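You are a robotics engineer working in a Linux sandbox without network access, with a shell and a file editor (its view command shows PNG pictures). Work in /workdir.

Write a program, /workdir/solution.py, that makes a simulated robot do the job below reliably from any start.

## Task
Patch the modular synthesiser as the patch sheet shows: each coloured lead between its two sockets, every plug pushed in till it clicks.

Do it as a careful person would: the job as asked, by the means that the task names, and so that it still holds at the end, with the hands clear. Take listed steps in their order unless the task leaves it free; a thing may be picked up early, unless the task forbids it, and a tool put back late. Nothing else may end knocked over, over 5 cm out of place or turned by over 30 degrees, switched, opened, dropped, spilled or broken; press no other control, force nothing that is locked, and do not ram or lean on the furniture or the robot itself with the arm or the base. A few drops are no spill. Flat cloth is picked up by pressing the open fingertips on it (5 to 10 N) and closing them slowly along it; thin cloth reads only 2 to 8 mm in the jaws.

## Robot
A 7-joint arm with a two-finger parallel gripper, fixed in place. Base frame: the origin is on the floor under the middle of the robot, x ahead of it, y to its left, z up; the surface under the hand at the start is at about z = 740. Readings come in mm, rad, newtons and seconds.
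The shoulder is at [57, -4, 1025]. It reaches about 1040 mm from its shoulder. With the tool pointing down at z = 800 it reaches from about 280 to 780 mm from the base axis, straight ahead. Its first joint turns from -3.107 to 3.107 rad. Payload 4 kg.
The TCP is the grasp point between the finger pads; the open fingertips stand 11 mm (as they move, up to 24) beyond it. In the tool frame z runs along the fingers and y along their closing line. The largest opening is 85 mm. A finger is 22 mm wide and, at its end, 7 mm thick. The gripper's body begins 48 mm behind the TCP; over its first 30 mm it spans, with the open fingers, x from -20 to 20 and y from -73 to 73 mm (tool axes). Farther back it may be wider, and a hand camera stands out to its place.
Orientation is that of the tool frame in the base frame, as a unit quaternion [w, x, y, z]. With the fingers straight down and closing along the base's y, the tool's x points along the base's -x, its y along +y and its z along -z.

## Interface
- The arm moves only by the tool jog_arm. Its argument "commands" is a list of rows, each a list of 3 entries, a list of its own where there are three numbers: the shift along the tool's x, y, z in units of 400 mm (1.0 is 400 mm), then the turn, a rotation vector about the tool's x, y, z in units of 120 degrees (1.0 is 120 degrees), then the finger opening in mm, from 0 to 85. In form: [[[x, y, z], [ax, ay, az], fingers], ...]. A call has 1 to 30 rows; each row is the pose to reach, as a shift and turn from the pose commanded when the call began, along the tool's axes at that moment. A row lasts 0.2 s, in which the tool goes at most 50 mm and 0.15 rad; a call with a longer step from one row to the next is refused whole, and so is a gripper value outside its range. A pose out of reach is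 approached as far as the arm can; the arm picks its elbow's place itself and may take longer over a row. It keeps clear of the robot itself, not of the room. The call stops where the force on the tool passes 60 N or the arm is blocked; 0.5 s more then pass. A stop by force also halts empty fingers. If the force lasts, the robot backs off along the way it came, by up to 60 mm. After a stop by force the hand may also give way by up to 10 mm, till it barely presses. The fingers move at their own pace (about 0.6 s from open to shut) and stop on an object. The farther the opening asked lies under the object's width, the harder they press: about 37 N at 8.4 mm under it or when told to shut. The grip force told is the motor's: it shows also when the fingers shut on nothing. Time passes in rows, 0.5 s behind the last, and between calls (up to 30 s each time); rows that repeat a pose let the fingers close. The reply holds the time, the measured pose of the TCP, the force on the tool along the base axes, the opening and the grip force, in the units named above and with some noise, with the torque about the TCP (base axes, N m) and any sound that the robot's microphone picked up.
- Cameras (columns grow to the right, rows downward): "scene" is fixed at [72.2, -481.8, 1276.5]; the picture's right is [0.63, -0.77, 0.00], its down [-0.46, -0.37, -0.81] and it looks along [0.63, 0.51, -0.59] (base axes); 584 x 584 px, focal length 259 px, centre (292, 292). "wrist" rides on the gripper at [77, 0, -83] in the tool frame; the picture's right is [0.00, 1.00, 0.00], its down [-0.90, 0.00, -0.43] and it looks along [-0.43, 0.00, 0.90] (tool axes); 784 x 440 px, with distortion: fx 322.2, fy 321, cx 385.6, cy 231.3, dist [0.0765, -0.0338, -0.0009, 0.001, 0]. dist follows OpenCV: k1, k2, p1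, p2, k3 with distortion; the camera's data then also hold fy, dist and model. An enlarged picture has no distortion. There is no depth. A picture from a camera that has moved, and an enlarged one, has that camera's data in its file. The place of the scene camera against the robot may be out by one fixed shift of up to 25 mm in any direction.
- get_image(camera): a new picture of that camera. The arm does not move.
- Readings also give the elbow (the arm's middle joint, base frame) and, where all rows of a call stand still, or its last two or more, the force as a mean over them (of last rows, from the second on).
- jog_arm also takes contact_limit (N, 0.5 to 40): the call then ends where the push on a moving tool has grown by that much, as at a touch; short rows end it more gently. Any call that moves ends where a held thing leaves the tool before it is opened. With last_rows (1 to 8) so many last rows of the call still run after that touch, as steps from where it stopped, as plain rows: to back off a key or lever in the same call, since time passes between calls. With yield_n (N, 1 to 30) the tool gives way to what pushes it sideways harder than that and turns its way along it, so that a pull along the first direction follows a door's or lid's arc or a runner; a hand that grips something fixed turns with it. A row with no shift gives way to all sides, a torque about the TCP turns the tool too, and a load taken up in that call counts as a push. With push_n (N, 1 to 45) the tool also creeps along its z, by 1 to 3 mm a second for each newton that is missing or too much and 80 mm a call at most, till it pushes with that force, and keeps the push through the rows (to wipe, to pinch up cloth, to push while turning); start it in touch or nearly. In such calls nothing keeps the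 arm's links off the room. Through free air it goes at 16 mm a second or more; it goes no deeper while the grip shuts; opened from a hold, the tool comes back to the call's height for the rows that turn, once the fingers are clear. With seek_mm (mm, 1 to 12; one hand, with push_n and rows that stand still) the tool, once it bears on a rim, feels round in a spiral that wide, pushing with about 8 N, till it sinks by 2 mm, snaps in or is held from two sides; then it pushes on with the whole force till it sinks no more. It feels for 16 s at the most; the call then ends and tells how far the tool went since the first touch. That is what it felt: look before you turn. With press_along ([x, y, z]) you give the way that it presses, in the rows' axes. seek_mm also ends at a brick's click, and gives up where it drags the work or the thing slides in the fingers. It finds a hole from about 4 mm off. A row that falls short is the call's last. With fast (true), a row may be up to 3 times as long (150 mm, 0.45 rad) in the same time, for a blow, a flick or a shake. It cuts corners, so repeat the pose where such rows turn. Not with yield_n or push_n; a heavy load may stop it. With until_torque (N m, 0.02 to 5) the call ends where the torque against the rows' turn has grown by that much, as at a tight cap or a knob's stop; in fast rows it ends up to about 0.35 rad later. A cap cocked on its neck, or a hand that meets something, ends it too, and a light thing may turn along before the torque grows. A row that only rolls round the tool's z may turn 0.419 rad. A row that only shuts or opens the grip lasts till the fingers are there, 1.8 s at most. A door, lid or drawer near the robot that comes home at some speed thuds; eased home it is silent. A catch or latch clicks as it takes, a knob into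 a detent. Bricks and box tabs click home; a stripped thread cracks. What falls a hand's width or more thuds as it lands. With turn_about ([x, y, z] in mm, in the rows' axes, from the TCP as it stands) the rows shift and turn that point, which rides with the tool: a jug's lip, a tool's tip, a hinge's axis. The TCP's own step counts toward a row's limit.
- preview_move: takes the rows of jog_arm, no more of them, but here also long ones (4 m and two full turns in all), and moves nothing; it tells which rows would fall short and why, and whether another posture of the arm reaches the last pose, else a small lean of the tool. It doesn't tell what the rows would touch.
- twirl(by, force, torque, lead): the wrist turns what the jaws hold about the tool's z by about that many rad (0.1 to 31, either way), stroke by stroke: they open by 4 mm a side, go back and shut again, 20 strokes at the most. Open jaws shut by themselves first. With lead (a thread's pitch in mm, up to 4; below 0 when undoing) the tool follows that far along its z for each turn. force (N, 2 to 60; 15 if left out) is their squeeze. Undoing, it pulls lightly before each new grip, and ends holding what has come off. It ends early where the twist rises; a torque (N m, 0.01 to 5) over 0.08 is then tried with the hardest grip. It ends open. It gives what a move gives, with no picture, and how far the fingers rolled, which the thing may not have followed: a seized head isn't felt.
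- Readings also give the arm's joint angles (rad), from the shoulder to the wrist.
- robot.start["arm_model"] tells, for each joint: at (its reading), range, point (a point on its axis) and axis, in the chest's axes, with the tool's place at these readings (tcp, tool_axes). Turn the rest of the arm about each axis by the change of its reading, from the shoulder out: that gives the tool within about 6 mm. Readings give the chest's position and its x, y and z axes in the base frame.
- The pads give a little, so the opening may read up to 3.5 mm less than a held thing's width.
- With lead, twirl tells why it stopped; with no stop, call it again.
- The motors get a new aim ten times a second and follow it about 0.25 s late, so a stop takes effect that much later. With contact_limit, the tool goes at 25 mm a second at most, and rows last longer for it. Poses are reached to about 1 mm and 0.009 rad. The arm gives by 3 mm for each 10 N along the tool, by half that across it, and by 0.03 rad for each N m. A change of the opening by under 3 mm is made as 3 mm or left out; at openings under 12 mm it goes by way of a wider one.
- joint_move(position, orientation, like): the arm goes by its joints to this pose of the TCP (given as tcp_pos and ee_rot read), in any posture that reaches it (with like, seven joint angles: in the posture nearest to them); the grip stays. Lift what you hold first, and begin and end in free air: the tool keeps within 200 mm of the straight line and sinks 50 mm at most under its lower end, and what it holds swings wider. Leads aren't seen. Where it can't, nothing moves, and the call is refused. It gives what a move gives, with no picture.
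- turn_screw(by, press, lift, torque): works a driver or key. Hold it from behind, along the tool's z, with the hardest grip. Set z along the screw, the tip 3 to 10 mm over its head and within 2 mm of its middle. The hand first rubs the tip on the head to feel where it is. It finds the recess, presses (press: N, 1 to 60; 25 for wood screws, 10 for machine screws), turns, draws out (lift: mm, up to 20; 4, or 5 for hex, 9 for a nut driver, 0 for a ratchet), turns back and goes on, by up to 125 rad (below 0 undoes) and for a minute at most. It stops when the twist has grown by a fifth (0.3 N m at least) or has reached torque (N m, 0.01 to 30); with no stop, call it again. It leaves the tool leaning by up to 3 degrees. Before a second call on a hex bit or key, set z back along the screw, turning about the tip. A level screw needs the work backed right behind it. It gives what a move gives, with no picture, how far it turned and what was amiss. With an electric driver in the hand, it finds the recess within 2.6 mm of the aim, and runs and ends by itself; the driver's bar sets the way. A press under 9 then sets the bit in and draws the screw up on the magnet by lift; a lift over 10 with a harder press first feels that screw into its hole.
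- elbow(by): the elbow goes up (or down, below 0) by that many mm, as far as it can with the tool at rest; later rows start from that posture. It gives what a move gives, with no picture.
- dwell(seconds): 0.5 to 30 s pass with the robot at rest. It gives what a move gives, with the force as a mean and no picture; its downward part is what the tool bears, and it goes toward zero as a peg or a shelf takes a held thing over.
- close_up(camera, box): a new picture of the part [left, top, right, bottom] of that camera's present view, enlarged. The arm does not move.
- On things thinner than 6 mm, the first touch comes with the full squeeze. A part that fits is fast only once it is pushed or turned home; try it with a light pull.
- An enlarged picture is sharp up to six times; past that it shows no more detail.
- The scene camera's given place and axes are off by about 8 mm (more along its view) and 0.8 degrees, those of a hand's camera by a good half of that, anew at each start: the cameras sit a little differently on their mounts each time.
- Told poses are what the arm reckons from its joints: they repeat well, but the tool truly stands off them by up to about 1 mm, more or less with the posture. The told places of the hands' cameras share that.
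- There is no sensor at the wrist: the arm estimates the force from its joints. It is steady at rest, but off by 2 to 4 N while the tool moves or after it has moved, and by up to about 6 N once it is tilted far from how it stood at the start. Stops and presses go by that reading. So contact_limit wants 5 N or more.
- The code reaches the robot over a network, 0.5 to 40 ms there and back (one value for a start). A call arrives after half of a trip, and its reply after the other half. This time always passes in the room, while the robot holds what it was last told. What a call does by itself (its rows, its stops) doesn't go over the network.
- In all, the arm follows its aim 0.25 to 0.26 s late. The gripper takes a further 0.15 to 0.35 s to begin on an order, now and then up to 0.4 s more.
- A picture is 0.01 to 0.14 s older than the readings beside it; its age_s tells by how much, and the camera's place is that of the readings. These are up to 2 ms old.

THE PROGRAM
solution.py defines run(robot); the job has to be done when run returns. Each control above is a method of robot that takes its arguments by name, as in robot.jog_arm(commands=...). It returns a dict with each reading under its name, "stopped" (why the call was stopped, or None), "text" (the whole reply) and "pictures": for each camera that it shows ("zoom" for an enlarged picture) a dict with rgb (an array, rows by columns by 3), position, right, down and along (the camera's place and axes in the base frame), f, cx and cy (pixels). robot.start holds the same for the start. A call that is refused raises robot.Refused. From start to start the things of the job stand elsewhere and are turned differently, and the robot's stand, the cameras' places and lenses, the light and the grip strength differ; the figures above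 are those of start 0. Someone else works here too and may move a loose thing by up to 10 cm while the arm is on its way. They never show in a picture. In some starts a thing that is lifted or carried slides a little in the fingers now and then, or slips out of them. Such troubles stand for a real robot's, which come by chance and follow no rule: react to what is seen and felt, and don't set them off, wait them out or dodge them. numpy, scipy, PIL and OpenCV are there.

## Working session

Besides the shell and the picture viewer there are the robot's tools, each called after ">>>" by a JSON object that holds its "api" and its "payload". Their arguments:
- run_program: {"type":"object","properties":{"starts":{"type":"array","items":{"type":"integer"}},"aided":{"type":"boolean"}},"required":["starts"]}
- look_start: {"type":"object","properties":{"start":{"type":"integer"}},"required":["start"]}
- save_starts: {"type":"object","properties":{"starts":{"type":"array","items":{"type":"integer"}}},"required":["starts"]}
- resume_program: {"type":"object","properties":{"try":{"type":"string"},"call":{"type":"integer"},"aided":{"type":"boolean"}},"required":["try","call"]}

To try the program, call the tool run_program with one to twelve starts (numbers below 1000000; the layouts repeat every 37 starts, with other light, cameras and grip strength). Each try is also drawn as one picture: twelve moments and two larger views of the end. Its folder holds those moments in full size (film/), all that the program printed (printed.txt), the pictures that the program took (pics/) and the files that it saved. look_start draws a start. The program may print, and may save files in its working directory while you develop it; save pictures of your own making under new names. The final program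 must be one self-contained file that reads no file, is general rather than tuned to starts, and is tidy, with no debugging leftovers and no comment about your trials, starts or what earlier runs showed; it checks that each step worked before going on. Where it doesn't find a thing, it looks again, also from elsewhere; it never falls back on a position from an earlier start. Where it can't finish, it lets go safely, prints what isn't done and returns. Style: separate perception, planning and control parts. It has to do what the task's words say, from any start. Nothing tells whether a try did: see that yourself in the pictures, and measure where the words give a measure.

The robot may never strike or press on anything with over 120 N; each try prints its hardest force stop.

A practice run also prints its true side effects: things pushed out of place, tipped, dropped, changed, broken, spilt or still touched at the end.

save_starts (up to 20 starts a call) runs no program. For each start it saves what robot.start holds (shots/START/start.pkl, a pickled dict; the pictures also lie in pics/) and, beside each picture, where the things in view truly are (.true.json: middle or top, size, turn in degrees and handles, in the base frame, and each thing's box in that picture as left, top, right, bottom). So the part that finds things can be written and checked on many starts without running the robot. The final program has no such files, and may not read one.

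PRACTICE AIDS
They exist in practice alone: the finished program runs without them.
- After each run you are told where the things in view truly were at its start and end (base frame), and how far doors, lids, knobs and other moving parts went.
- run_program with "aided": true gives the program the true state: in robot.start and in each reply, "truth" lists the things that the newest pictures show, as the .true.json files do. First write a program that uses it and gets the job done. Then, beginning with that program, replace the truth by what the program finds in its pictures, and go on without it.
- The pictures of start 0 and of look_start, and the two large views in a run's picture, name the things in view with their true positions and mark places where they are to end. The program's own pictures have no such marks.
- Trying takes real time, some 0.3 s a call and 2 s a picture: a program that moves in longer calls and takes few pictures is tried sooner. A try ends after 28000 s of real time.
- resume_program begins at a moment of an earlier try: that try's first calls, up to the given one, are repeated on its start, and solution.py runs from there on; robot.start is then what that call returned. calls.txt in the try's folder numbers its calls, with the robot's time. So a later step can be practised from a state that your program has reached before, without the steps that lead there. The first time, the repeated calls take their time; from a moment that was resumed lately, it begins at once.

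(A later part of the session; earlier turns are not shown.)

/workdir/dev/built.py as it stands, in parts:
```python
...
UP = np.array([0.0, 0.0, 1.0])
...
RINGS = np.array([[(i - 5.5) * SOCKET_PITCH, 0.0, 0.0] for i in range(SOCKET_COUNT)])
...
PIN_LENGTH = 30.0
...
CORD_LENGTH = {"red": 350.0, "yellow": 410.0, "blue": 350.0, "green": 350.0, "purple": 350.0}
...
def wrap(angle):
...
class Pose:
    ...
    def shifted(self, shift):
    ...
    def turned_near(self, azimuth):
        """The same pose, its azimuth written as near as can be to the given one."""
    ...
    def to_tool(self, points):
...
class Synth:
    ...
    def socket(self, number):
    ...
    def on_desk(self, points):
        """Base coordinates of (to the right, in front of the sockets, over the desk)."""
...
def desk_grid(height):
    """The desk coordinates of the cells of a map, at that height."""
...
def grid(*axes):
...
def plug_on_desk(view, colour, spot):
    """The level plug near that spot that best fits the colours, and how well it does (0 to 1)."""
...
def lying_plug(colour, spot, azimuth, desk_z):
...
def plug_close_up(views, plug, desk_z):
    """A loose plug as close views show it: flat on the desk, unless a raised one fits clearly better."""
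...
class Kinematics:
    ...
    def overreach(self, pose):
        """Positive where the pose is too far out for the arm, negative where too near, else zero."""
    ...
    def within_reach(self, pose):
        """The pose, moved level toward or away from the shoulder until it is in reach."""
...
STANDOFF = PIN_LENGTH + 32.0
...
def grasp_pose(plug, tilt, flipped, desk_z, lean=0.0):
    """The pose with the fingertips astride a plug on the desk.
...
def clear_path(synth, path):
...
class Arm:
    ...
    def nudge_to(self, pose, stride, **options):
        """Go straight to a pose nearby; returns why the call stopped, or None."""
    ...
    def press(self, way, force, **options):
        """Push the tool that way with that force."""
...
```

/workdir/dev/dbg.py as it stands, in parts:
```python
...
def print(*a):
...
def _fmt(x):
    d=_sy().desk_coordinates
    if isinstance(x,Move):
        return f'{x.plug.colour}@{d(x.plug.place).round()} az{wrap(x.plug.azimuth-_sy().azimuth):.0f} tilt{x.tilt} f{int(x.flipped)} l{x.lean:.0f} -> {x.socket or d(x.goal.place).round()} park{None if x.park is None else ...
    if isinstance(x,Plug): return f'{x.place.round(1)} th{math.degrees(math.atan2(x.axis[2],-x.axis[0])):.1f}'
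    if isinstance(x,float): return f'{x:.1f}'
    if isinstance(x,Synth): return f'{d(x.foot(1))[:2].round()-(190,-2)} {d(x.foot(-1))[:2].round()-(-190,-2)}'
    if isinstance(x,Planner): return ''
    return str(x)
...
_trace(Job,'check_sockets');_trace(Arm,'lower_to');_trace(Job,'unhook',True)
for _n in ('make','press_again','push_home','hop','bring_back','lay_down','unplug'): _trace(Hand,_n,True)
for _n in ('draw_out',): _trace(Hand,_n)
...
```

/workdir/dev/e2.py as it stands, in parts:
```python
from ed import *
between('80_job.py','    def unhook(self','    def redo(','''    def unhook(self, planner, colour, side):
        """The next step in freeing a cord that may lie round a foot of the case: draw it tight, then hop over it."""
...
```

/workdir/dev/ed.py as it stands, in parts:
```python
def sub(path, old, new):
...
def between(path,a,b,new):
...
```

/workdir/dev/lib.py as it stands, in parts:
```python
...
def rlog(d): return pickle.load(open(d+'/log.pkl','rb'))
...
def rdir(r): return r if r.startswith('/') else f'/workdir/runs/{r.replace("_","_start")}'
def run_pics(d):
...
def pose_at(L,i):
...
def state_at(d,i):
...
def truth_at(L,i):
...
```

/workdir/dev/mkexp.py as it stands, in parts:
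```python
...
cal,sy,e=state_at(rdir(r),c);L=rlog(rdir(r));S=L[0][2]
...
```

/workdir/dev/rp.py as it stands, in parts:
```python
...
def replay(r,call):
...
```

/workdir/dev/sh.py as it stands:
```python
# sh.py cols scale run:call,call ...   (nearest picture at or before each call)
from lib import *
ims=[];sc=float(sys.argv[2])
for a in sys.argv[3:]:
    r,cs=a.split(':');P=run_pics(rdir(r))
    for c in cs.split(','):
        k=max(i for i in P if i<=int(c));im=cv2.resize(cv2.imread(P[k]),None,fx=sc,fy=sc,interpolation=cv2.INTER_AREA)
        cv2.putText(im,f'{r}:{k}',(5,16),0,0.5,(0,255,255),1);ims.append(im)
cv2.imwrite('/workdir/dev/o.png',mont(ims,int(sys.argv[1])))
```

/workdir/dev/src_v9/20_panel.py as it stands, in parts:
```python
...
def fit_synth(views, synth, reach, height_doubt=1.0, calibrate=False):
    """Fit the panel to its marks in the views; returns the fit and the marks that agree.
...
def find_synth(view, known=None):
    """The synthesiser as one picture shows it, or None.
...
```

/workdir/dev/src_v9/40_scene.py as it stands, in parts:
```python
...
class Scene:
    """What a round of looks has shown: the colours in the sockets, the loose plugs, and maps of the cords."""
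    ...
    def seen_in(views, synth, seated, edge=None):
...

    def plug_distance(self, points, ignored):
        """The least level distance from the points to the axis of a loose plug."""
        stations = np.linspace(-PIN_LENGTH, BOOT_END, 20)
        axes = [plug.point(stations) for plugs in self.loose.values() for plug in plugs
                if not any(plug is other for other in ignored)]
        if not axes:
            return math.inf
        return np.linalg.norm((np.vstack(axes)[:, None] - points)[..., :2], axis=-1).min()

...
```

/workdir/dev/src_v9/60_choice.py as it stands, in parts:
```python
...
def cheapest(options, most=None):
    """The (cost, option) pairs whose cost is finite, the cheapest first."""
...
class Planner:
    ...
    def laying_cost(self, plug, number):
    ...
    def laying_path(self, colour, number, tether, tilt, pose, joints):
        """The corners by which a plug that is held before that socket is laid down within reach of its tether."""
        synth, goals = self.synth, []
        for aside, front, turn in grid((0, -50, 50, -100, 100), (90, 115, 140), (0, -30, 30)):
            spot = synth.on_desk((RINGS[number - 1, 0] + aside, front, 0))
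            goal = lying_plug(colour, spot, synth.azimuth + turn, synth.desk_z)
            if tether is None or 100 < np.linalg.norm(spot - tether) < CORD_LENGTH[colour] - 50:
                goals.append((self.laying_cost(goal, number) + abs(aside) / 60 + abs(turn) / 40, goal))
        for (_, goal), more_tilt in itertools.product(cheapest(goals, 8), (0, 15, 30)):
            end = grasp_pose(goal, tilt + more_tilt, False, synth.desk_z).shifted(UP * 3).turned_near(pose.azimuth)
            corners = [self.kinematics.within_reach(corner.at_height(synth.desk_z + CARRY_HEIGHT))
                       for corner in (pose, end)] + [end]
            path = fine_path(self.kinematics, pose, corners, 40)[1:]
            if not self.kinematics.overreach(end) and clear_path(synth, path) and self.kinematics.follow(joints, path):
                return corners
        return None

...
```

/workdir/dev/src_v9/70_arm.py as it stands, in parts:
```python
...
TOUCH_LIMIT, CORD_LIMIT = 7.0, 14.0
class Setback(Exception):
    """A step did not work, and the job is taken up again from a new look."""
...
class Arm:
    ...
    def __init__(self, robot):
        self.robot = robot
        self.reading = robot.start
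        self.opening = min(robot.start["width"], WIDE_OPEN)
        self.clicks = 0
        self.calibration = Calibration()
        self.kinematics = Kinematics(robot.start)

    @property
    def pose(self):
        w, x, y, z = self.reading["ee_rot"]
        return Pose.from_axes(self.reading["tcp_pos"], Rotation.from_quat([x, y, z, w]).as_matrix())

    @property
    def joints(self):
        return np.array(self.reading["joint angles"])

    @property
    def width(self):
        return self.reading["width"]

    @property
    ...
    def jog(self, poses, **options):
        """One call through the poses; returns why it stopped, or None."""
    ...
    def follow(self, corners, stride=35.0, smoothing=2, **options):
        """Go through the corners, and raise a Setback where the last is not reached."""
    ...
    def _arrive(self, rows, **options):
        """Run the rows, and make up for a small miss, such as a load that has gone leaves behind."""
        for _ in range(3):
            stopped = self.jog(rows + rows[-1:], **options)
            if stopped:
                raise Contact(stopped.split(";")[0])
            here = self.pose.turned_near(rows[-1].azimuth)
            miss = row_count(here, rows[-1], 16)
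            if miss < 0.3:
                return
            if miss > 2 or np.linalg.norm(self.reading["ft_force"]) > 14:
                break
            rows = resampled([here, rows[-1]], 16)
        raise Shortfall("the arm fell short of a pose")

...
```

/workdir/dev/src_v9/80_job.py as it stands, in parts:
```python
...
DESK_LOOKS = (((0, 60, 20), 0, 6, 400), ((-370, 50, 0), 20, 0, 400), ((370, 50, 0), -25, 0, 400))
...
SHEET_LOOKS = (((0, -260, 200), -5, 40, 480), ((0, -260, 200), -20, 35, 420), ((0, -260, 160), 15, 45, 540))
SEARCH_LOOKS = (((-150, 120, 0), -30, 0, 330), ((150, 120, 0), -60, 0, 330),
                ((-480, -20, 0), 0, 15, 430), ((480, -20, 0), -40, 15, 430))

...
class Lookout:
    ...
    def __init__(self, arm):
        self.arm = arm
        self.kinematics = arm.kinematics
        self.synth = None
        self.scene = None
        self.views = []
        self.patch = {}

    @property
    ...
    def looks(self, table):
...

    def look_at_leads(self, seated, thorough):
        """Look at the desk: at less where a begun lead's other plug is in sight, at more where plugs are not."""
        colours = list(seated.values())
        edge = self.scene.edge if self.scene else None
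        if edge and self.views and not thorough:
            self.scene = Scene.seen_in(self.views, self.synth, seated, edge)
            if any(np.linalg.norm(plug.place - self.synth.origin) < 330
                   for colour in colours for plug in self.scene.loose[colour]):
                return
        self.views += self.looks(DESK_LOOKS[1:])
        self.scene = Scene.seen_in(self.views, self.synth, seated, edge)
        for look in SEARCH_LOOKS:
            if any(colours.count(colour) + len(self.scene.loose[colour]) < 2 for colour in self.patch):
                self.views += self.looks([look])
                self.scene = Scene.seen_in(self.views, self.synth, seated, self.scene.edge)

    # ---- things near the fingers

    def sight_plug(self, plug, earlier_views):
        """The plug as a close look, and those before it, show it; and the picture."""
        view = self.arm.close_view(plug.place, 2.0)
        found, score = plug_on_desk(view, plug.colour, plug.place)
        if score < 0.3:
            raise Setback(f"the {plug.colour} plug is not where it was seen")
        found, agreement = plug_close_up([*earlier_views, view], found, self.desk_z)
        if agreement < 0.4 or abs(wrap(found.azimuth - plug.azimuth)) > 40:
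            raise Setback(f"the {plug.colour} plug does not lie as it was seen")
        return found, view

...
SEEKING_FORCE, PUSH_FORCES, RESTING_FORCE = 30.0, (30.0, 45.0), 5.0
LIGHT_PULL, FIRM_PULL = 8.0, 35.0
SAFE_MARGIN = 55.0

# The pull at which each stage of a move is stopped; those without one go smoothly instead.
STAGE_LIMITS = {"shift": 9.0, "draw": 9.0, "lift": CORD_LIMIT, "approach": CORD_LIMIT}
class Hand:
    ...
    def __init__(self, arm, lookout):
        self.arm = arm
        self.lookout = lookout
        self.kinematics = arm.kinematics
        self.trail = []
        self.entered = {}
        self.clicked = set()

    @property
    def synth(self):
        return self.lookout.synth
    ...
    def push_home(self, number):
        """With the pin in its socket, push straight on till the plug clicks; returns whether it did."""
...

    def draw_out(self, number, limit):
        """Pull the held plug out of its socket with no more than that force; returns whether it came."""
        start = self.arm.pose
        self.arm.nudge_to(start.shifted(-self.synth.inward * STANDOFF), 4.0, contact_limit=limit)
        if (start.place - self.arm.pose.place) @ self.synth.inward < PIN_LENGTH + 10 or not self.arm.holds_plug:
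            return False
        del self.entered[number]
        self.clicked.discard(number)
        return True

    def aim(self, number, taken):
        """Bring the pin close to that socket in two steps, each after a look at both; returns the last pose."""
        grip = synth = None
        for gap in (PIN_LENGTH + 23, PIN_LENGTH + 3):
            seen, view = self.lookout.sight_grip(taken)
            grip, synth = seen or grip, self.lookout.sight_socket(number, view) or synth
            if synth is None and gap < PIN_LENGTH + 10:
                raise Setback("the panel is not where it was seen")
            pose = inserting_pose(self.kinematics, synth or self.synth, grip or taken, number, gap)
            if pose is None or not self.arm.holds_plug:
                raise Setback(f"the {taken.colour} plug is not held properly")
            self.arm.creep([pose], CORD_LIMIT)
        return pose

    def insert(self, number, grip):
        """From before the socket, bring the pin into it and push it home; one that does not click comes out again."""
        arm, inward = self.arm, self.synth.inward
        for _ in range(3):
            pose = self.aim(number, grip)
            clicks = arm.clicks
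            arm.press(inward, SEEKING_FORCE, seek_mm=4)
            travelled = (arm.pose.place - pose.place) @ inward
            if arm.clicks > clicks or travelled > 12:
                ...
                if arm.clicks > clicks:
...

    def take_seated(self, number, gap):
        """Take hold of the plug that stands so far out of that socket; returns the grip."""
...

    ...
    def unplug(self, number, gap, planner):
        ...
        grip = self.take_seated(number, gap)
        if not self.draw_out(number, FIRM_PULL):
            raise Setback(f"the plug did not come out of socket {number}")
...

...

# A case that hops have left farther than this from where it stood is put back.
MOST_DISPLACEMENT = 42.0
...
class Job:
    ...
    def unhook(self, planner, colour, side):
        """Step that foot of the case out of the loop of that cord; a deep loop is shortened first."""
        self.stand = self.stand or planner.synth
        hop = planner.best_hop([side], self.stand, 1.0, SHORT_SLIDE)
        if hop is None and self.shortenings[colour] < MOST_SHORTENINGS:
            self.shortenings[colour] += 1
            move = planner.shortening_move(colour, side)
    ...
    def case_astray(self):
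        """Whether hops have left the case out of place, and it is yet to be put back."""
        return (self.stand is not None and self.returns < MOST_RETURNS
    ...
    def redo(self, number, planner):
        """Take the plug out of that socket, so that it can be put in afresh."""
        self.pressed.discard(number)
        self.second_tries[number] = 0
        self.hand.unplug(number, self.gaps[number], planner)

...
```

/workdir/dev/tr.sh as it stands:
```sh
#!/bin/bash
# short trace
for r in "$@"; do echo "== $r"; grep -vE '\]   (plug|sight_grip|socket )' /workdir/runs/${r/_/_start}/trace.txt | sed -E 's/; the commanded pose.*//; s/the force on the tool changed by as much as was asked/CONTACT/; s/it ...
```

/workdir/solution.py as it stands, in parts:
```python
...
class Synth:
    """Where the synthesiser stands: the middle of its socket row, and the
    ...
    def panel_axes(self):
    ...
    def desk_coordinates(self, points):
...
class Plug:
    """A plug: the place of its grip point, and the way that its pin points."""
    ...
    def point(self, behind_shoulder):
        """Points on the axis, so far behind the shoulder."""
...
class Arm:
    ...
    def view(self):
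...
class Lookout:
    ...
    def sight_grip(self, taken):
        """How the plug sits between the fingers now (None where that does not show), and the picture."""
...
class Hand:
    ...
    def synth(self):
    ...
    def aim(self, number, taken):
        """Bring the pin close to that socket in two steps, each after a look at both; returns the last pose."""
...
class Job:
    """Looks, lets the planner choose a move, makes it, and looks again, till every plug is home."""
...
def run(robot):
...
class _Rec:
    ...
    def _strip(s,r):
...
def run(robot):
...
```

```bash
cd /workdir/dev && python - <<'E'
from lib import *
for r in ('035_223','035_220'):
    L=rlog(rdir(r));c=next(i for i,x in enumerate(L) if 'seek_mm' in x[1]);print(r,c)
E
grep -m3 -A0 sight_grip /workdir/runs/035_start220/trace.txt; python q.py 035_220 42-44 | cut -c1-200
```

```text
035_223 40
035_220 43
[34|108]   sight_grip [ 3.1  0.  19.6] th18.5
[39|139]   sight_grip [ 4.4  0.  19.3] th18.3
--
[41|140]   sight_grip [ 4.5 -0.3 19.3] th18.4
42 jog_arm t141.7 [-91.  34. 106.] az0 ti-18 le-0 F [ 0.1  1.4 -0.6] w 14.7 j [-0.49  1.   -1.21  1.74 -2.42 -1.32 -1.06] {'contact_limit': 14.0} 2 
43 jog_arm t147.7 [-91.   2.  84.] az0 ti-28 le-1 F [-0.6  2.7 -1.6] w 14.7 j [-0.4   1.14 -1.13  1.49 -2.46 -1.5  -0.92] {'push_n': 30.0, 'seek_mm': 4} 10 stopped in row 10: it sank and bears again, 
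44 jog_arm t149.0 [-91.   2.  84.] az0 ti-28 le-1 F [-0.8  2.1 -2.1] w 23.5 j [-0.4   1.14 -1.13  1.49 -2.46 -1.5  -0.92] {} 2 
```

```bash
cd /workdir/dev && cat > x_seek.py <<'E'
pose=arm.pose;inw=sy.inward
def rep(n,t0):
    print(n,'t',round(arm.reading['t']-t0,1),'went',round((arm.pose.place-pose.place)@inw,1),'tilt',round(arm.pose.tilt-pose.tilt,1),'clicks',arm.clicks,(arm.reading['stopped'] or '')[:50])
def out():
    arm.nudge_to(pose.shifted(inw*((arm.pose.place-pose.place)@inw-1)),10.0)
    arm.nudge_to(pose,4.0);arm.nudge_to(pose,4.0);print('  out',round((arm.pose.place-pose.place)@inw,1),arm.width)
for name,f,o in (('about',30,dict(turn_about=[4.5,0,19.3])),('f12',12,{}),('f20',20,{})):
    t0=arm.reading['t']
    try: arm.press(inw,f,seek_mm=4,**o)
    except Setback as e: print(name,e);continue
    rep(name,t0)
    c=arm.clicks
    if f<30:
        arm.press(inw,30);rep('  then 30',t0)
    out()
E
python mkexp.py 035_220 42 x_seek.py
```

```text
(no output)
```

>>> {"api": "resume_program", "payload": {"try": "035_start220", "call": 42, "aided": true}}

```text
start 220: the program ran to its end; ended at 190 s after 14 calls; force stops 0; side effects: synth blue b is still touched; picture: runs/036_start220/film.png
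truly, at the start (base frame, mm): red synthesiser lead middle [436.0, -273.0, 743.0]; red synthesiser plug middle [333.0, -213.0, 747.0], turned -109.0 degrees; red synthesiser plug middle [318.0, -256.0, 747.0], turned -109.0 degrees; yellow synthesiser lead middle [537.0, 415.0, 743.0]; yellow synthesiser plug middle [405.0, 444.0, 747.0], turned -93.0 degrees; yellow synthesiser plug middle [403.0, 398.0, 747.0], turned -93.0 degrees; blue synthesiser lead middle [312.0, 65.0, 743.0]; blue synthesiser plug middle [305.0, -56.0, 747.0], turned 8.0 degrees; blue synthesiser plug middle [351.0, -49.0, 747.0], turned 8.0 degrees; green synthesiser lead middle [435.0, 266.0, 743.0]; green synthesiser plug middle [315.0, 280.0, 747.0], turned -86.0 degrees; green synthesiser plug middle [319.0, 234.0, 747.0], turned -86.0 degrees; purple synthesiser lead middle [484.0, -447.0, 743.0]; purple synthesiser plug middle [363.0, -445.0, 747.0], turned -80.0 degrees; purple synthesiser plug middle [371.0, -491.0, 747.0], turned -80.0 degrees; modular synthesiser middle [499.0, -10.0, 804.0], turned -97.0 degrees
truly, at the end (base frame, mm): red synthesiser lead middle [436.0, -274.0, 743.0]; red synthesiser plug middle [333.0, -213.0, 748.0], turned -111.0 degrees; red synthesiser plug middle [318.0, -256.0, 747.0], turned -109.0 degrees; blue synthesiser lead middle [309.0, 144.0, 795.0]; blue synthesiser plug middle [359.0, 282.0, 756.0], turned -20.0 degrees; blue synthesiser plug middle [415.0, 86.0, 817.0], turned 95.0 degrees; green synthesiser lead middle [435.0, 266.0, 743.0]; green synthesiser plug middle [315.0, 278.0, 747.0], turned -86.0 degrees; green synthesiser plug middle [319.0, 233.0, 748.0], turned -86.0 degrees; purple synthesiser lead middle [484.0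, -447.0, 743.0]; purple synthesiser plug middle [363.0, -445.0, 747.0], turned -80.0 degrees; purple synthesiser plug middle [371.0, -491.0, 747.0], turned -80.0 degrees; modular synthesiser middle [479.0, -7.0, 812.0], turned -92.0 degrees
about t 5.6 went 36.5 tilt -1.9 clicks 1 stopped in row 10: it sank and bears again, or is 
  out -1.0 14.7
f12 t 18.4 went 15.8 tilt -0.7 clicks 1 
  then 30 t 20.9 went 27.7 tilt -1.7 clicks 1 
  out 3.7 15.2
f20 t 4.1 went 20.0 tilt -8.1 clicks 1 stopped in row 10: it sank and bears again, or is 
  then 30 t 6.6 went 21.9 tilt -9.6 clicks 1 
  out 2.7 14.7
```

```bash
cd /workdir/dev && cat > mkres.py <<'E'
# mkres.py run call "entered dict" "clicked set" [body.py] : debug build that resumes the job (or runs a body) at that call
from lib import *
import subprocess,offplan
r,c=sys.argv[1],int(sys.argv[2])
cal,sy,e=state_at(rdir(r),c);L=rlog(rdir(r));S=dict(L[0][2]);S.pop('truth',None);S.pop('text',None)
def plain(x):
    if isinstance(x,dict): return {k:plain(v) for k,v in x.items()}
    if isinstance(x,(np.ndarray,np.generic)): return x.tolist()
    if isinstance(x,(list,tuple)): return [plain(v) for v in x]
    return x
op=[x[1]['commands'][-1][2] for x in L[:c+1] if x[0]=='jog_arm'][-1]
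now=plain(next(x[2] for x in L[c::-1] if 'tcp_pos' in x[2]));now.pop('truth',None)
body=''.join('    '+l for l in open(sys.argv[5])) if len(sys.argv)>5 else '    _work(job)\n'
subprocess.run('./mk.sh')
open('../solution.py','a').write(f'''
_S={plain(S)!r}
_S['pictures']['wrist']['rgb']=np.full((440,784,3),128,np.uint8)
_recinit=_Rec.__init__
def _ri(s,robot):
    _recinit(s,robot);s.now=robot.start if 'tcp_pos' in robot.start else {now!r};s.start=_S;s.log[0]=('start',{{}},s._strip(_S))
_Rec.__init__=_ri
_work=Job.work
def _resumed(job):
    arm,lo,hand=job.arm,job.lookout,job.hand
    arm.reading=_R.now;arm.opening={op};arm.calibration.mount=np.array({cal.mount.tolist()});arm.calibration.wood=np.array({np.asarray(cal.wood).tolist()})
    sy=lo.synth=Synth(np.array({sy.origin.tolist()}),{float(sy.azimuth)});lo.patch={offplan.PATCH!r}
    hand.entered.update({sys.argv[3]});hand.clicked.update({sys.argv[4]})
    lo.calibrate=lo.read_patch=lambda:None
    _ss=lo.search_synth
    def once(v): lo.search_synth=_ss
    lo.search_synth=once
{body}
Job.work=_resumed
''')
E
cat > x_seek.py <<'E'
lo.search_synth=_ss
inw=sy.inward;grip=Plug('blue',np.array([4.5,0,19.3]),np.array([-math.cos(math.radians(18.4)),0,math.sin(math.radians(18.4))]))
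pose=arm.pose
arm.nudge_to(pose.shifted(-inw*20),10.0)
for name,off,behind in (('tip',(0,0),-30),('tip',(2.5,0),-30),('tip',(0,2.5),-30),('tip',(0,-2.5),-30),('grip',(2.5,0),21),('grip',(0,2.5),21),('grip',(0,-2.5),21),('none',(0,2.5),None)):
    pose=hand.aim(4,grip);grip=lo.sight_grip(grip)[0] or grip
    pose=pose.shifted(lo.synth.panel_axes[:,:2]@off);arm.nudge_to(pose,5.0)
    t0=arm.reading['t'];c=arm.clicks
    arm.press(inw,30,seek_mm=4,**({} if behind is None else dict(turn_about=grip.point(behind).tolist())))
    went=(arm.pose.place-pose.place)@inw
    print('RES',name,off,'t',round(arm.reading['t']-t0,1),'went',round(went,1),'tilt',round(arm.pose.tilt-pose.tilt,1),'az',round(arm.pose.azimuth-pose.azimuth,1),'clicks',arm.clicks-c)
    arm.nudge_to(pose.shifted(inw*(went-3)),10.0)
    arm.nudge_to(pose.shifted(-inw*20),28.0)
    v=arm.view();s2=find_synth(v,lo.synth) or fit_synth([v],lo.synth,9,0.5)[0]
    print('RES   case',sy.desk_coordinates(s2.origin).round(1),round(s2.azimuth-sy.azimuth,1),arm.width,arm.reading['ft_force']);lo.synth=s2;inw=s2.inward
E
python mkres.py 035_220 42 "{}" "()" x_seek.py; grep -n "def find_synth" -A22 src/20_panel.py | head -40
```

```text
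2689 ../solution.py
121:def find_synth(view, known=None):
122-    """The synthesiser as one picture shows it, or None.
123-
124-    A known place is tried first; its height is then taken as measured.
125-    """
126-    socket_z = known.origin[2] if known else NOMINAL_DESK_Z + SOCKET_HEIGHT
127-    height_doubt = 0.3 if known else 10.0
128-
129-    def guesses():
130-        if known:
131-            yield known
132-        yield from guess_synths(view, socket_z)
133-
134-    for guess in guesses():
135-        synth, _ = fit_synth([view], guess, 9, height_doubt)
136-        synth, marks = fit_synth([view], synth, 3.5, height_doubt)
137-        if count_of(LAMPS, marks) >= 3 and len(marks) >= 9:
138-            return synth
139-    return None
140-
141-
```

>>> {"api": "resume_program", "payload": {"try": "035_start220", "call": 42, "aided": true}}

```text
start 220: the program ran to its end; ended at 165 s after 20 calls; force stops 0; side effects: none; picture: runs/037_start220/film.png
truly, at the start (base frame, mm): red synthesiser lead middle [436.0, -273.0, 743.0]; red synthesiser plug middle [333.0, -213.0, 747.0], turned -109.0 degrees; red synthesiser plug middle [318.0, -256.0, 747.0], turned -109.0 degrees; yellow synthesiser lead middle [537.0, 415.0, 743.0]; yellow synthesiser plug middle [405.0, 444.0, 747.0], turned -93.0 degrees; yellow synthesiser plug middle [403.0, 398.0, 747.0], turned -93.0 degrees; blue synthesiser lead middle [312.0, 65.0, 743.0]; blue synthesiser plug middle [305.0, -56.0, 747.0], turned 8.0 degrees; blue synthesiser plug middle [351.0, -49.0, 747.0], turned 8.0 degrees; green synthesiser lead middle [435.0, 266.0, 743.0]; green synthesiser plug middle [315.0, 280.0, 747.0], turned -86.0 degrees; green synthesiser plug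 middle [319.0, 234.0, 747.0], turned -86.0 degrees; purple synthesiser lead middle [484.0, -447.0, 743.0]; purple synthesiser plug middle [363.0, -445.0, 747.0], turned -80.0 degrees; purple synthesiser plug middle [371.0, -491.0, 747.0], turned -80.0 degrees; modular synthesiser middle [499.0, -10.0, 804.0], turned -97.0 degrees
truly, at the end (base frame, mm): red synthesiser lead middle [436.0, -274.0, 743.0]; red synthesiser plug middle [333.0, -213.0, 747.0], turned -113.0 degrees; red synthesiser plug middle [318.0, -256.0, 747.0], turned -109.0 degrees; yellow synthesiser lead middle [537.0, 415.0, 743.0]; yellow synthesiser plug middle [405.0, 444.0, 747.0], turned -93.0 degrees; yellow synthesiser plug middle [403.0, 398.0, 747.0], turned -93.0 degrees; blue synthesiser lead middle [292.0, 151.0, 781.0]; blue synthesiser plug middle [357.0, 284.0, 757.0], turned -11.0 degrees; blue synthesiser plug middle [390.0, 91.0, 801.0], turned 94.0 degrees; green synthesiser lead middle [435.0, 266.0, 743.0]; green synthesiser plug middle [315.0, 278.0, 747.0], turned -86.0 degrees; green synthesiser plug middle [319.0, 234.0, 748.0], turned -86.0 degrees; purple synthesiser lead middle [484.0, -447.0, 743.0]; purple synthesiser plug middle [363.0, -445.0, 747.0], turned -80.0 degrees; purple synthesiser plug middle [371.0, -491.0, 747.0], turned -80.0 degrees; modular synthesiser middle [459.0, 1.0, 804.0], turned -90.0 degrees
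[20|165] Stopped, as the panel is not where it was seen. Not done: red in socket 1, red in socket 5, yellow in socket 2, yellow in socket 8, blue in socket 4, blue in socket 6, green in socket 7, green in socket 10, purple in socket 9, purple in socket 11. | setbacks 0 | real 44
```

```bash
cd /workdir/dev && grep -E "RES|Error|line " ../runs/037*/trace.txt | cut -c1-200
```

```text
[8|152] RES tip (0, 0) t 5.6 went 34.9 tilt -1.6 az -0.1 clicks 1
[11|154] RES   case [ 0.  0. 57.] 0.0 15.2 [8.2, -4.5, -23.7]
```

```bash
cd /workdir/dev && ./tr.sh 034_236 | sed -n 1,14p | cut -c1-120; grep -E "^\[(41[7-9]|4[2-4][0-9])" ../runs/035_start273/trace.txt | cut -c1-90 | head -12;  python - <<'E'
from lib import *
print([k for k in run_pics(rdir('035_273')) if 120<k<160 or 410<k<456]);print([k for k in run_pics(rdir('035_220')) if 95<k<135]);print([k for k in run_pics(rdir('034_236')) if 90<k<200])
E
```

```text
== 034_236
[18|56]   loop red -10 off None
[18|56] unhook  red 1
[18|56] hop 1 [-34 31.] [-32 -9.]
[22|80]  ~ CONTACT
[35|124]   loop red 19 off 25
[35|124] make blue@[73 96 7.] az-73 tilt18.0 f0 l0 -> 6 park[-268 100.] turn73 bend-1 
[62|200] make blue@[-203 119 7.] az68 tilt18.0 f0 l0 -> 4 turn-68 
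[91|262]   loop red 18 off 24
[91|262] make red@[266 71 7.] az-173 tilt18.0 f0 l0 -> 5 park[-304 100.] turn173 draw[437 228.] bend1 
[120|356] make red@[-146 105 7.] az76 tilt18.0 f0 l0 -> 1 turn-76 
[149|420] make green@[-293 -39 7.] az159 tilt26.0 f1 l0 -> [-314 69 7.] turn0 
[167|474]  ~ CONTACT
[167|474]   lowered short by 6.5
[417|1139]   socket_gap 1 red 0.4
[417|1139]   gaps {6: 1.0, 4: 1.0, 5: -0.4, 1: 0.4, 7: -0.5}
[417|1139] survey 5 y(-426,11,165) y(-470,-2,164) g(169,99,-60) p(391,-81,-149) p(429,-107
[417|1139] make green@[169.  99.   7.] az-60 tilt18.0 f0 l0 -> 10 parkNone turn60 
[425|1170]   plug [168.9  99.1   7.3] az-60.1 p-0.0
[427|1172]   plug [169.1  99.2   7.3] az-60.2 p-0.1
[433|1181]   sight_grip [-2.1  0.7 18.3] th44.5
[436|1191]   sight_grip [ 1.   0.9 22.1] th21.5
[437|1191]   socket [ 0.1 -0.7  0.3]
[439|1193]   sight_grip [ 5.1  1.3 16.7] th25.4
[439|1193]   socket [-0.6 -0.9 -0. ]
[441|1200]    ~ jog_arm the tool went since the first touch: [20.0, 19.9, -17.8] | heard: 
[128, 136, 138, 145, 148, 150, 413, 415, 417, 425, 427, 433, 436, 437, 439, 451, 453, 455]
[103, 111, 113, 120, 123, 125, 133]
[91, 95, 97, 103, 110, 112, 120, 124, 126, 132, 135, 137, 145, 147, 149, 157, 159, 165, 173, 175, 177, 185, 187, 193]
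```

```bash
cd /workdir/dev && rm -f o.png; python sh.py 4 0.45 035_273:128,136,145,148,417,425,433,436,439,451 034_236:120,124,132,135,137,145 035_220:103,111,120,123
```

```text
(no output)
```

View /workdir/dev/o.png

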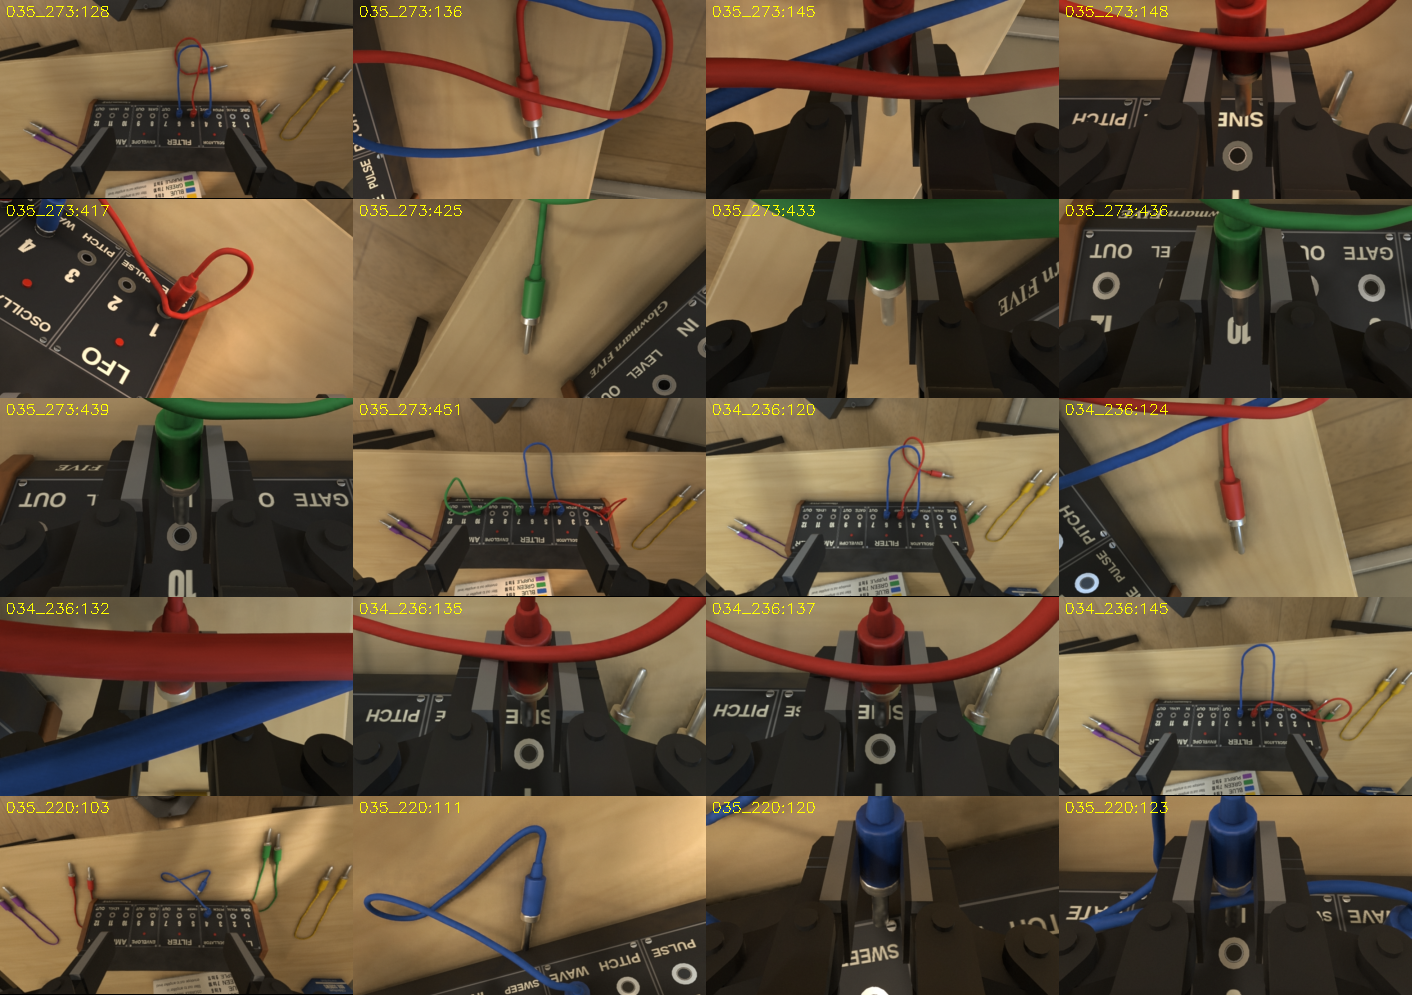

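```bash
cd /workdir/dev && cat > e1.py <<'E'
from ed import *
J='80_job.py'
sub(J,'LIGHT_PULL, FIRM_PULL = 8.0, 35.0\n','FIRM_PULL, DRAG_FORCE = 35.0, 10.0\n')
sub(J,'''# The pull at which each stage''','''# Where the pin's tip is swept from the middle of a socket to clear it of cords, as (along the row, up the slope).
SWEEPS = ((0, -16), (7, -9), (7, 0), (7, 9), (0, 16), (-7, 9), (-7, 0), (-7, -9))

# The pull at which each stage''')
between(J,'    def draw_out(self, number, limit):','    def aim(self','''    def draw_out(self, number):
        """Pull the held plug out of its socket; returns whether it came.  A case that follows is pushed back."""
        arm, start, inward = self.arm, self.arm.pose, self.synth.inward
        stopped = arm.nudge_to(start.shifted(-inward * (PIN_LENGTH + 4)), 4.0, contact_limit=FIRM_PULL)
        if stopped or arm.force > DRAG_FORCE or not arm.holds_plug:
            arm.nudge_to(start, 4.0, contact_limit=FIRM_PULL)
            return False
        del self.entered[number]
        self.clicked.discard(number)
        arm.nudge_to(start.shifted(-inward * STANDOFF), 10.0)
        return True

''')
between(J,'    def insert(self, number, grip):','    def take_seated(','''    def sweep(self, pose):
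        """From that pose before a socket, push away with the pin any cord that lies at the socket's rim."""
        middle = pose.shifted(self.synth.inward * 1.5)
        strokes = [corner for way in SWEEPS for corner in (middle, middle.shifted(self.synth.panel_axes[:, :2] @ way))]
        self.arm.jog([*strokes, middle], contact_limit=CORD_LIMIT)
        self.arm.nudge_to(pose, 10.0)

    def insert(self, number, grip):
        """From before the socket, bring the pin into it and push it home; one that does not click comes out again."""
        arm, inward = self.arm, self.synth.inward
        for _ in range(3):
            pose = self.aim(number, grip)
            if number in self.hindered:
                self.sweep(pose)
            clicks = arm.clicks
            arm.press(inward, SEEKING_FORCE, seek_mm=4, turn_about=pose.to_tool(self.synth.socket(number)).tolist())
            travelled = (arm.pose.place - pose.place) @ inward
            if arm.clicks > clicks or travelled > 12:
                self.entered[number] = grip.colour
                if arm.clicks > clicks:
                    return self.clicked.add(number)
                arm.nudge_to(pose.shifted(inward * (travelled - 1)), 10.0)
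                if self.push_home(number) or not self.draw_out(number):
                    return None
            else:
                arm.follow([pose.shifted(-inward * (STANDOFF - PIN_LENGTH))], stride=10.0)
            self.hindered.add(number)
        raise Setback(f"the plug did not go home in socket {number}")

''')
sub(J,'''        self.clicked = set()

    @property''','''        self.clicked = set()
        self.hindered = set()

    @property''')
sub(J,'if not self.draw_out(number, FIRM_PULL):','if not self.draw_out(number):')
sub(J,'''        self.pressed.discard(number)
        self.second_tries[number] = 0
''','''        self.stand = self.stand or planner.synth
        self.pressed.discard(number)
        self.second_tries[number] = 0
''')
sub(J,'''"""Whether hops have left the case out of place, and it is yet to be put back."""''','''"""Whether the hand has left the case out of place, and it is yet to be put back."""''')
sub(J,'# A case that hops have left farther','# A case that the hand has left farther')
# search
sub(J,'''SEARCH_LOOKS = (((-150, 120, 0), -30, 0, 330), ((150, 120, 0), -60, 0, 330),
                ((-480, -20, 0), 0, 15, 430), ((480, -20, 0), -40, 15, 430))''','''SEARCH_LOOKS = (((-150, 120, 0), -30, 0, 330), ((150, 120, 0), -60, 0, 330), ((-480, -20, 0), 0, 15, 430),
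                ((480, -20, 0), -40, 15, 430), ((-400, 220, 0), 0, 0, 400), ((400, 220, 0), 0, 0, 400))''')
between(J,'    def look_at_leads(self','    # ---- things near the fingers','''    def missing(self):
        """The leads with a plug that is neither in a socket nor seen on the desk, doubtful ones apart."""
        def count(colour):
            return list(self.scene.seated.values()).count(colour) + sum(
                all(math.dist(plug.place, place) > 20 for place in self.doubted) for plug in self.scene.loose[colour])

        return [colour for colour in self.patch if count(colour) < 2]

    def look_at_leads(self, seated, thorough):
        """Look at the desk: at less where a begun lead's other plug is in sight, at more where plugs are not."""
        edge = self.scene.edge if self.scene else None
        if edge and self.views and not thorough:
            self.scene = Scene.seen_in(self.views, self.synth, seated, edge)
            if any(np.linalg.norm(plug.place - self.synth.origin) < 330
                   for colour in seated.values() for plug in self.scene.loose[colour]):
                return
        self.views += self.looks(DESK_LOOKS[1:])
        self.scene = Scene.seen_in(self.views, self.synth, seated, edge)
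        cords = [(middle, 0, 0, 400) for middle in map(self.scene.cord_middle, self.missing()) if middle is not None]
        for look in [*cords, *SEARCH_LOOKS]:
            if self.missing():
                self.views += self.looks([look])
                self.scene = Scene.seen_in(self.views, self.synth, seated, self.scene.edge)

''')
sub(J,'''        found, score = plug_on_desk(view, plug.colour, plug.place)
        if score < 0.3:
            raise Setback(f"the {plug.colour} plug is not where it was seen")
        found, agreement = plug_close_up([*earlier_views, view], found, self.desk_z)
        if agreement < 0.4 or abs(wrap(found.azimuth - plug.azimuth)) > 40:
            raise''','''        found, score = plug_on_desk(view, plug.colour, plug.place)
        found, agreement = plug_close_up([*earlier_views, view], found, self.desk_z)
        if score < 0.3 or agreement < 0.4 or abs(wrap(found.azimuth - plug.azimuth)) > 40:
            self.doubted.append(plug.place)
            raise''')
sub(J,'''        self.views = []
        self.patch = {}''','''        self.views = []
        self.doubted = []
        self.patch = {}''')
sub('40_scene.py','''    def plug_distance(self''','''    def cord_middle(self, colour):
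        """The middle, in desk coordinates, of what shows of that lead; or None."""
        cells = desk_grid(0.0)[self.maps[colour] > 0.5]
        return np.median(cells, axis=0) if len(cells) > 10 else None

    def plug_distance(self''')
sub('70_arm.py','''    @property
    def holds_something''','''    @property
    def force(self):
        return np.linalg.norm(self.reading["ft_force"])

    @property
    def holds_something''')
sub('70_arm.py','np.linalg.norm(self.reading["ft_force"]) > 14','self.force > 14')
between('60_choice.py','        synth, goals = self.synth, []\n        for aside, front, turn in grid((0, -50','            corners = [self.kinematics.within_reach(corner.at_height','''        synth, ends = self.synth, []
        for aside, front, turn in grid((0, -50, 50, -100, 100, -170, 170), (90, 115, 140), (0, -30, 30, -60, 60)):
            spot = synth.on_desk((RINGS[number - 1, 0] + aside, front, 0))
            goal = lying_plug(colour, spot, synth.azimuth + turn, synth.desk_z)
            if tether is None or 100 < np.linalg.norm(spot - tether) < CORD_LENGTH[colour] - 50:
                cost = self.laying_cost(goal, number) + abs(aside) / 60 + abs(turn) / 40
                for more_tilt in (0, 15, 30):
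                    end = grasp_pose(goal, tilt + more_tilt, False, synth.desk_z).shifted(UP * 3)
                    if not self.kinematics.overreach(end):
                        ends.append((cost + more_tilt / 15, end.turned_near(pose.azimuth)))
        for _, end in cheapest(ends, 24):
''')
sub('60_choice.py','if not self.kinematics.overreach(end) and clear_path(synth, path) and','if clear_path(synth, path) and')
sub('../dbg.py',"for _n in ('make','press_again','push_home',","for _n in ('make','press_again','push_home','sweep',")
sub('../dbg.py',"    if isinstance(x,Planner): return ''","    if isinstance(x,(Planner,Pose)): return ''")
E
cat ed.py; python e1.py && python - <<'E'
import sys;sys.path.insert(0,'/workdir/dev')
from rp import *
pl,sc,sy,K,L=replay('035_220',460)
pose=pose_at(L,460);j=np.array(L[460][2]['joint angles']);t=time.time()
c=pl.laying_path('yellow',8,sy.socket(2),22,pose,j);print(c and (sy.desk_coordinates(c[-1].place),c[-1].azimuth-sy.azimuth,c[-1].tilt),time.time()-t)
pl,sc,sy,K,L=replay('035_241',269);print(sc.cord_middle('yellow'))
E
cat > x_b.py <<'E'
lo.search_synth=_ss
print('F',arm.force,hand.draw_out(8),arm.force)
hand.hindered.add(8)
grip=Plug('yellow',np.array([4.5,0,19.3]),np.array([-math.cos(math.radians(18.4)),0,math.sin(math.radians(18.4))]))
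try: hand.insert(8,grip)
except Setback as e: print('SB',e)
print(hand.clicked)
E
grep -E "^\[(40[0-9]|41[01])" ../runs/035_start220/trace.txt | cut -c1-120; python mkres.py 035_220 409 "{8:'yellow'}" "()" x_b.py
```

```text
def sub(path, old, new):
    s=open('src/'+path).read()
    assert s.count(old)==1, (path, s.count(old), old[:70])
    open('src/'+path,'w').write(s.replace(old,new))
def between(path,a,b,new):
    s=open('src/'+path).read();assert s.count(a)==1,(path,s.count(a),a)
    i=s.index(a);k=s.index(b,i) if b else len(s);open('src/'+path,'w').write(s[:i]+new+s[k:])
(array([-5.22, 95.32, 29.69]), np.float64(-60.00000000000001), 37.0) 0.16296863555908203
[-342.  166.    0.]
[400|1267]   socket [-0.   0.3 -0.4]
[402|1268]   sight_grip [ 3.5 -0.2 20.2] th18.4
[403|1268]   socket [-0.  -0.  -0.2]
[405|1276]    ~ jog_arm the tool went since the first touch: [13.3, -1.7, -10.1] | stopped in row 10: it sank and bears 
[406|1277] push_home 8
[410|1286]    ~ jog_arm stopped in row 3: the force on the tool changed by as much as was asked; the commanded pose now 
[410|1286]   draw_out False
2726 ../solution.py
```

>>> {"api": "resume_program", "payload": {"try": "035_start220", "call": 409, "aided": true}}

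```text
start 220: the program ran to its end; ended at 1387 s after 41 calls; force stops 0; side effects: synth yellow b is still touched; picture: runs/038_start220/film.png
truly, at the start (base frame, mm): red synthesiser lead middle [436.0, -273.0, 743.0]; red synthesiser plug middle [333.0, -213.0, 747.0], turned -109.0 degrees; red synthesiser plug middle [318.0, -256.0, 747.0], turned -109.0 degrees; yellow synthesiser lead middle [537.0, 415.0, 743.0]; yellow synthesiser plug middle [405.0, 444.0, 747.0], turned -93.0 degrees; yellow synthesiser plug middle [403.0, 398.0, 747.0], turned -93.0 degrees; blue synthesiser lead middle [312.0, 65.0, 743.0]; blue synthesiser plug middle [305.0, -56.0, 747.0], turned 8.0 degrees; blue synthesiser plug middle [351.0, -49.0, 747.0], turned 8.0 degrees; green synthesiser lead middle [435.0, 266.0, 743.0]; green synthesiser plug middle [315.0, 280.0, 747.0], turned -86.0 degrees; green synthesiser plug middle [319.0, 234.0, 747.0], turned -86.0 degrees; purple synthesiser lead middle [484.0, -447.0, 743.0]; purple synthesiser plug middle [363.0, -445.0, 747.0], turned -80.0 degrees; purple synthesiser plug middle [371.0, -491.0, 747.0], turned -80.0 degrees; modular synthesiser middle [499.0, -10.0, 804.0], turned -97.0 degrees
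truly, at the end (base frame, mm): red synthesiser lead middle [359.0, 131.0, 834.0]; red synthesiser plug middle [436.0, 52.0, 803.0], turned 81.0 degrees; yellow synthesiser lead middle [320.0, 78.0, 842.0]; yellow synthesiser plug middle [453.0, 158.0, 800.0], turned 85.0 degrees; yellow synthesiser plug middle [373.0, -50.0, 838.0], turned 115.0 degrees; blue synthesiser lead middle [422.0, 11.0, 815.0]; blue synthesiser plug middle [435.0, 16.0, 800.0], turned 61.0 degrees; blue synthesiser plug middle [444.0, 87.0, 800.0], turned 83.0 degrees; green synthesiser lead middle [330.0, -63.0, 818.0]; green synthesiser plug middle [431.0, -20.0, 800.0], turned 57.0 degrees; green synthesiser plug middle [418.0, -127.0, 800.0], turned 83.0 degrees; purple synthesiser lead middle [307.0, -108.0, 831.0]; purple synthesiser plug middle [407.0, -162.0, 805.0], turned 53.0 degrees; purple synthesiser plug middle [423.0, -92.0, 800.0], turned 87.0 degrees; modular synthesiser middle [500.0, -10.0, 804.0], turned -97.0 degrees
[41|1387] Patched: red 1 to 5, yellow 2 to 8, blue 4 to 6, green 7 to 10, purple 9 to 11 | setbacks 0 | real 375
```

```bash
cd /workdir/dev && cut -c1-200 ../runs/038*/trace.txt
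```

```text
[2|1292]   draw_out True
[2|1292] F 6.320601237224193 True 0.8306623862918076
[3|1292]   sight_grip [ 5.9 -0.6 19.3] th20.5
[3|1292]   socket [-0.1  0.5 -0. ]
[5|1293]   sight_grip [ 6.  -0.  19.2] th20.5
[5|1293]   socket [-0.5  0.7 -0. ]
[6|1295] sweep 
[9|1311]    ~ jog_arm the tool went since the first touch: [11.4, -2.1, -10.3] | stopped in row 10: it sank and bears again, or is held from two sides; the commanded pose is now the measured o
[10|1312] push_home 8
[15|1323]   draw_out True
[16|1323]   sight_grip [ 7.8 -0.5 19.2] th18.6
[16|1323]   socket [-0.2  0.5  0. ]
[18|1324]   sight_grip [ 7.8 -0.5 19.4] th18.6
[18|1324]   socket [-0.1  0.6  0. ]
[19|1326] sweep 
[22|1343]    ~ jog_arm the tool went since the first touch: [11.3, -2.0, -11.2] | stopped in row 10: it sank and bears again, or is held from two sides; the commanded pose is now the measured o
[23|1344] push_home 8
[28|1355]   draw_out True
[29|1355]   sight_grip [ 8.6 -0.3 19.5] th17.1
[29|1355]   socket [-0.3  0.5 -0. ]
[31|1357]   sight_grip [ 8.4  0.  19.4] th17.1
[31|1357]   socket [-0.5  0.6  0. ]
[32|1358] sweep 
[35|1375]    ~ jog_arm the tool went since the first touch: [11.8, -1.7, -11.0] | stopped in row 10: it sank and bears again, or is held from two sides; the commanded pose is now the measured o
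[36|1376] push_home 8
[41|1387]   draw_out True
[41|1387] SB the plug did not go home in socket 8
[41|1387] set()
[41|1387] Patched: red 1 to 5, yellow 2 to 8, blue 4 to 6, green 7 to 10, purple 9 to 11
```

```bash
cd /workdir/dev && python - <<'E'
from lib import *
for r,cs in (('038_220',None),('035_220',(395,400,403,420))):
    L=rlog(rdir(r))
    for i,x in enumerate(L):
        if cs and i not in cs: continue
        T=truth_at(L,i) if x[2].get('truth') else []
        s=[(t['name'][0],np.round(t['centre']).astype(int).tolist()) for t in T if 'plug' in t['name']]
        if s and x[0] in('close_up','get_image'): print(r,i,s)
E
rm -f o.png; python sh.py 3 0.6 038_220:3,5,16,18,29,31
```

```text
038_220 3 [('r', [457, 194, 800]), ('r', [436, 52, 803]), ('y', [372, -49, 837]), ('b', [435, 16, 800]), ('b', [444, 87, 800]), ('g', [431, -20, 800]), ('g', [418, -127, 800]), ('p', [406, -162, 805]), ('p', [422, -92, 800])]
038_220 5 [('r', [457, 194, 800]), ('r', [436, 52, 803]), ('y', [383, -50, 833]), ('b', [435, 16, 800]), ('b', [444, 87, 800]), ('g', [431, -20, 800]), ('g', [418, -127, 800]), ('p', [406, -162, 805]), ('p', [422, -92, 800])]
038_220 16 [('r', [457, 194, 800]), ('r', [436, 52, 803]), ('y', [373, -49, 837]), ('b', [435, 16, 800]), ('b', [444, 87, 800]), ('g', [431, -20, 800]), ('g', [418, -127, 800]), ('p', [406, -162, 805]), ('p', [422, -92, 800])]
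038_220 18 [('r', [457, 194, 800]), ('r', [436, 52, 803]), ('y', [382, -50, 834]), ('b', [435, 16, 800]), ('b', [444, 87, 800]), ('g', [431, -20, 800]), ('g', [418, -127, 800]), ('p', [406, -162, 805]), ('p', [422, -92, 800])]
038_220 29 [('r', [457, 194, 800]), ('r', [436, 52, 803]), ('y', [373, -50, 838]), ('b', [435, 16, 800]), ('b', [444, 87, 800]), ('g', [431, -20, 800]), ('g', [418, -127, 800]), ('p', [406, -162, 805]), ('p', [422, -92, 800])]
038_220 31 [('r', [457, 194, 800]), ('r', [436, 52, 803]), ('y', [383, -49, 834]), ('b', [435, 16, 800]), ('b', [444, 87, 800]), ('g', [431, -20, 800]), ('g', [418, -127, 800]), ('p', [406, -162, 805]), ('p', [422, -92, 800])]
035_220 400 [('r', [457, 194, 800]), ('r', [440, 51, 801]), ('y', [453, 159, 800]), ('y', [375, -50, 837]), ('b', [435, 16, 800]), ('b', [444, 87, 800]), ('g', [431, -20, 800]), ('g', [418, -127, 800]), ('p', [414, -163, 800]), ('p', [422, -92, 800])]
035_220 403 [('r', [457, 194, 800]), ('r', [440, 51, 801]), ('y', [453, 159, 800]), ('y', [384, -51, 832]), ('b', [435, 16, 800]), ('b', [444, 87, 800]), ('g', [431, -20, 800]), ('g', [418, -127, 800]), ('p', [414, -163, 800]), ('p', [422, -92, 800])]
035_220 420 [('r', [457, 194, 800]), ('r', [440, 51, 801]), ('y', [453, 158, 800]), ('y', [422, -55, 803]), ('b', [435, 16, 800]), ('b', [444, 87, 800]), ('g', [431, -20, 800]), ('g', [418, -127, 800]), ('p', [414, -163, 800]), ('p', [422, -92, 800])]
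```

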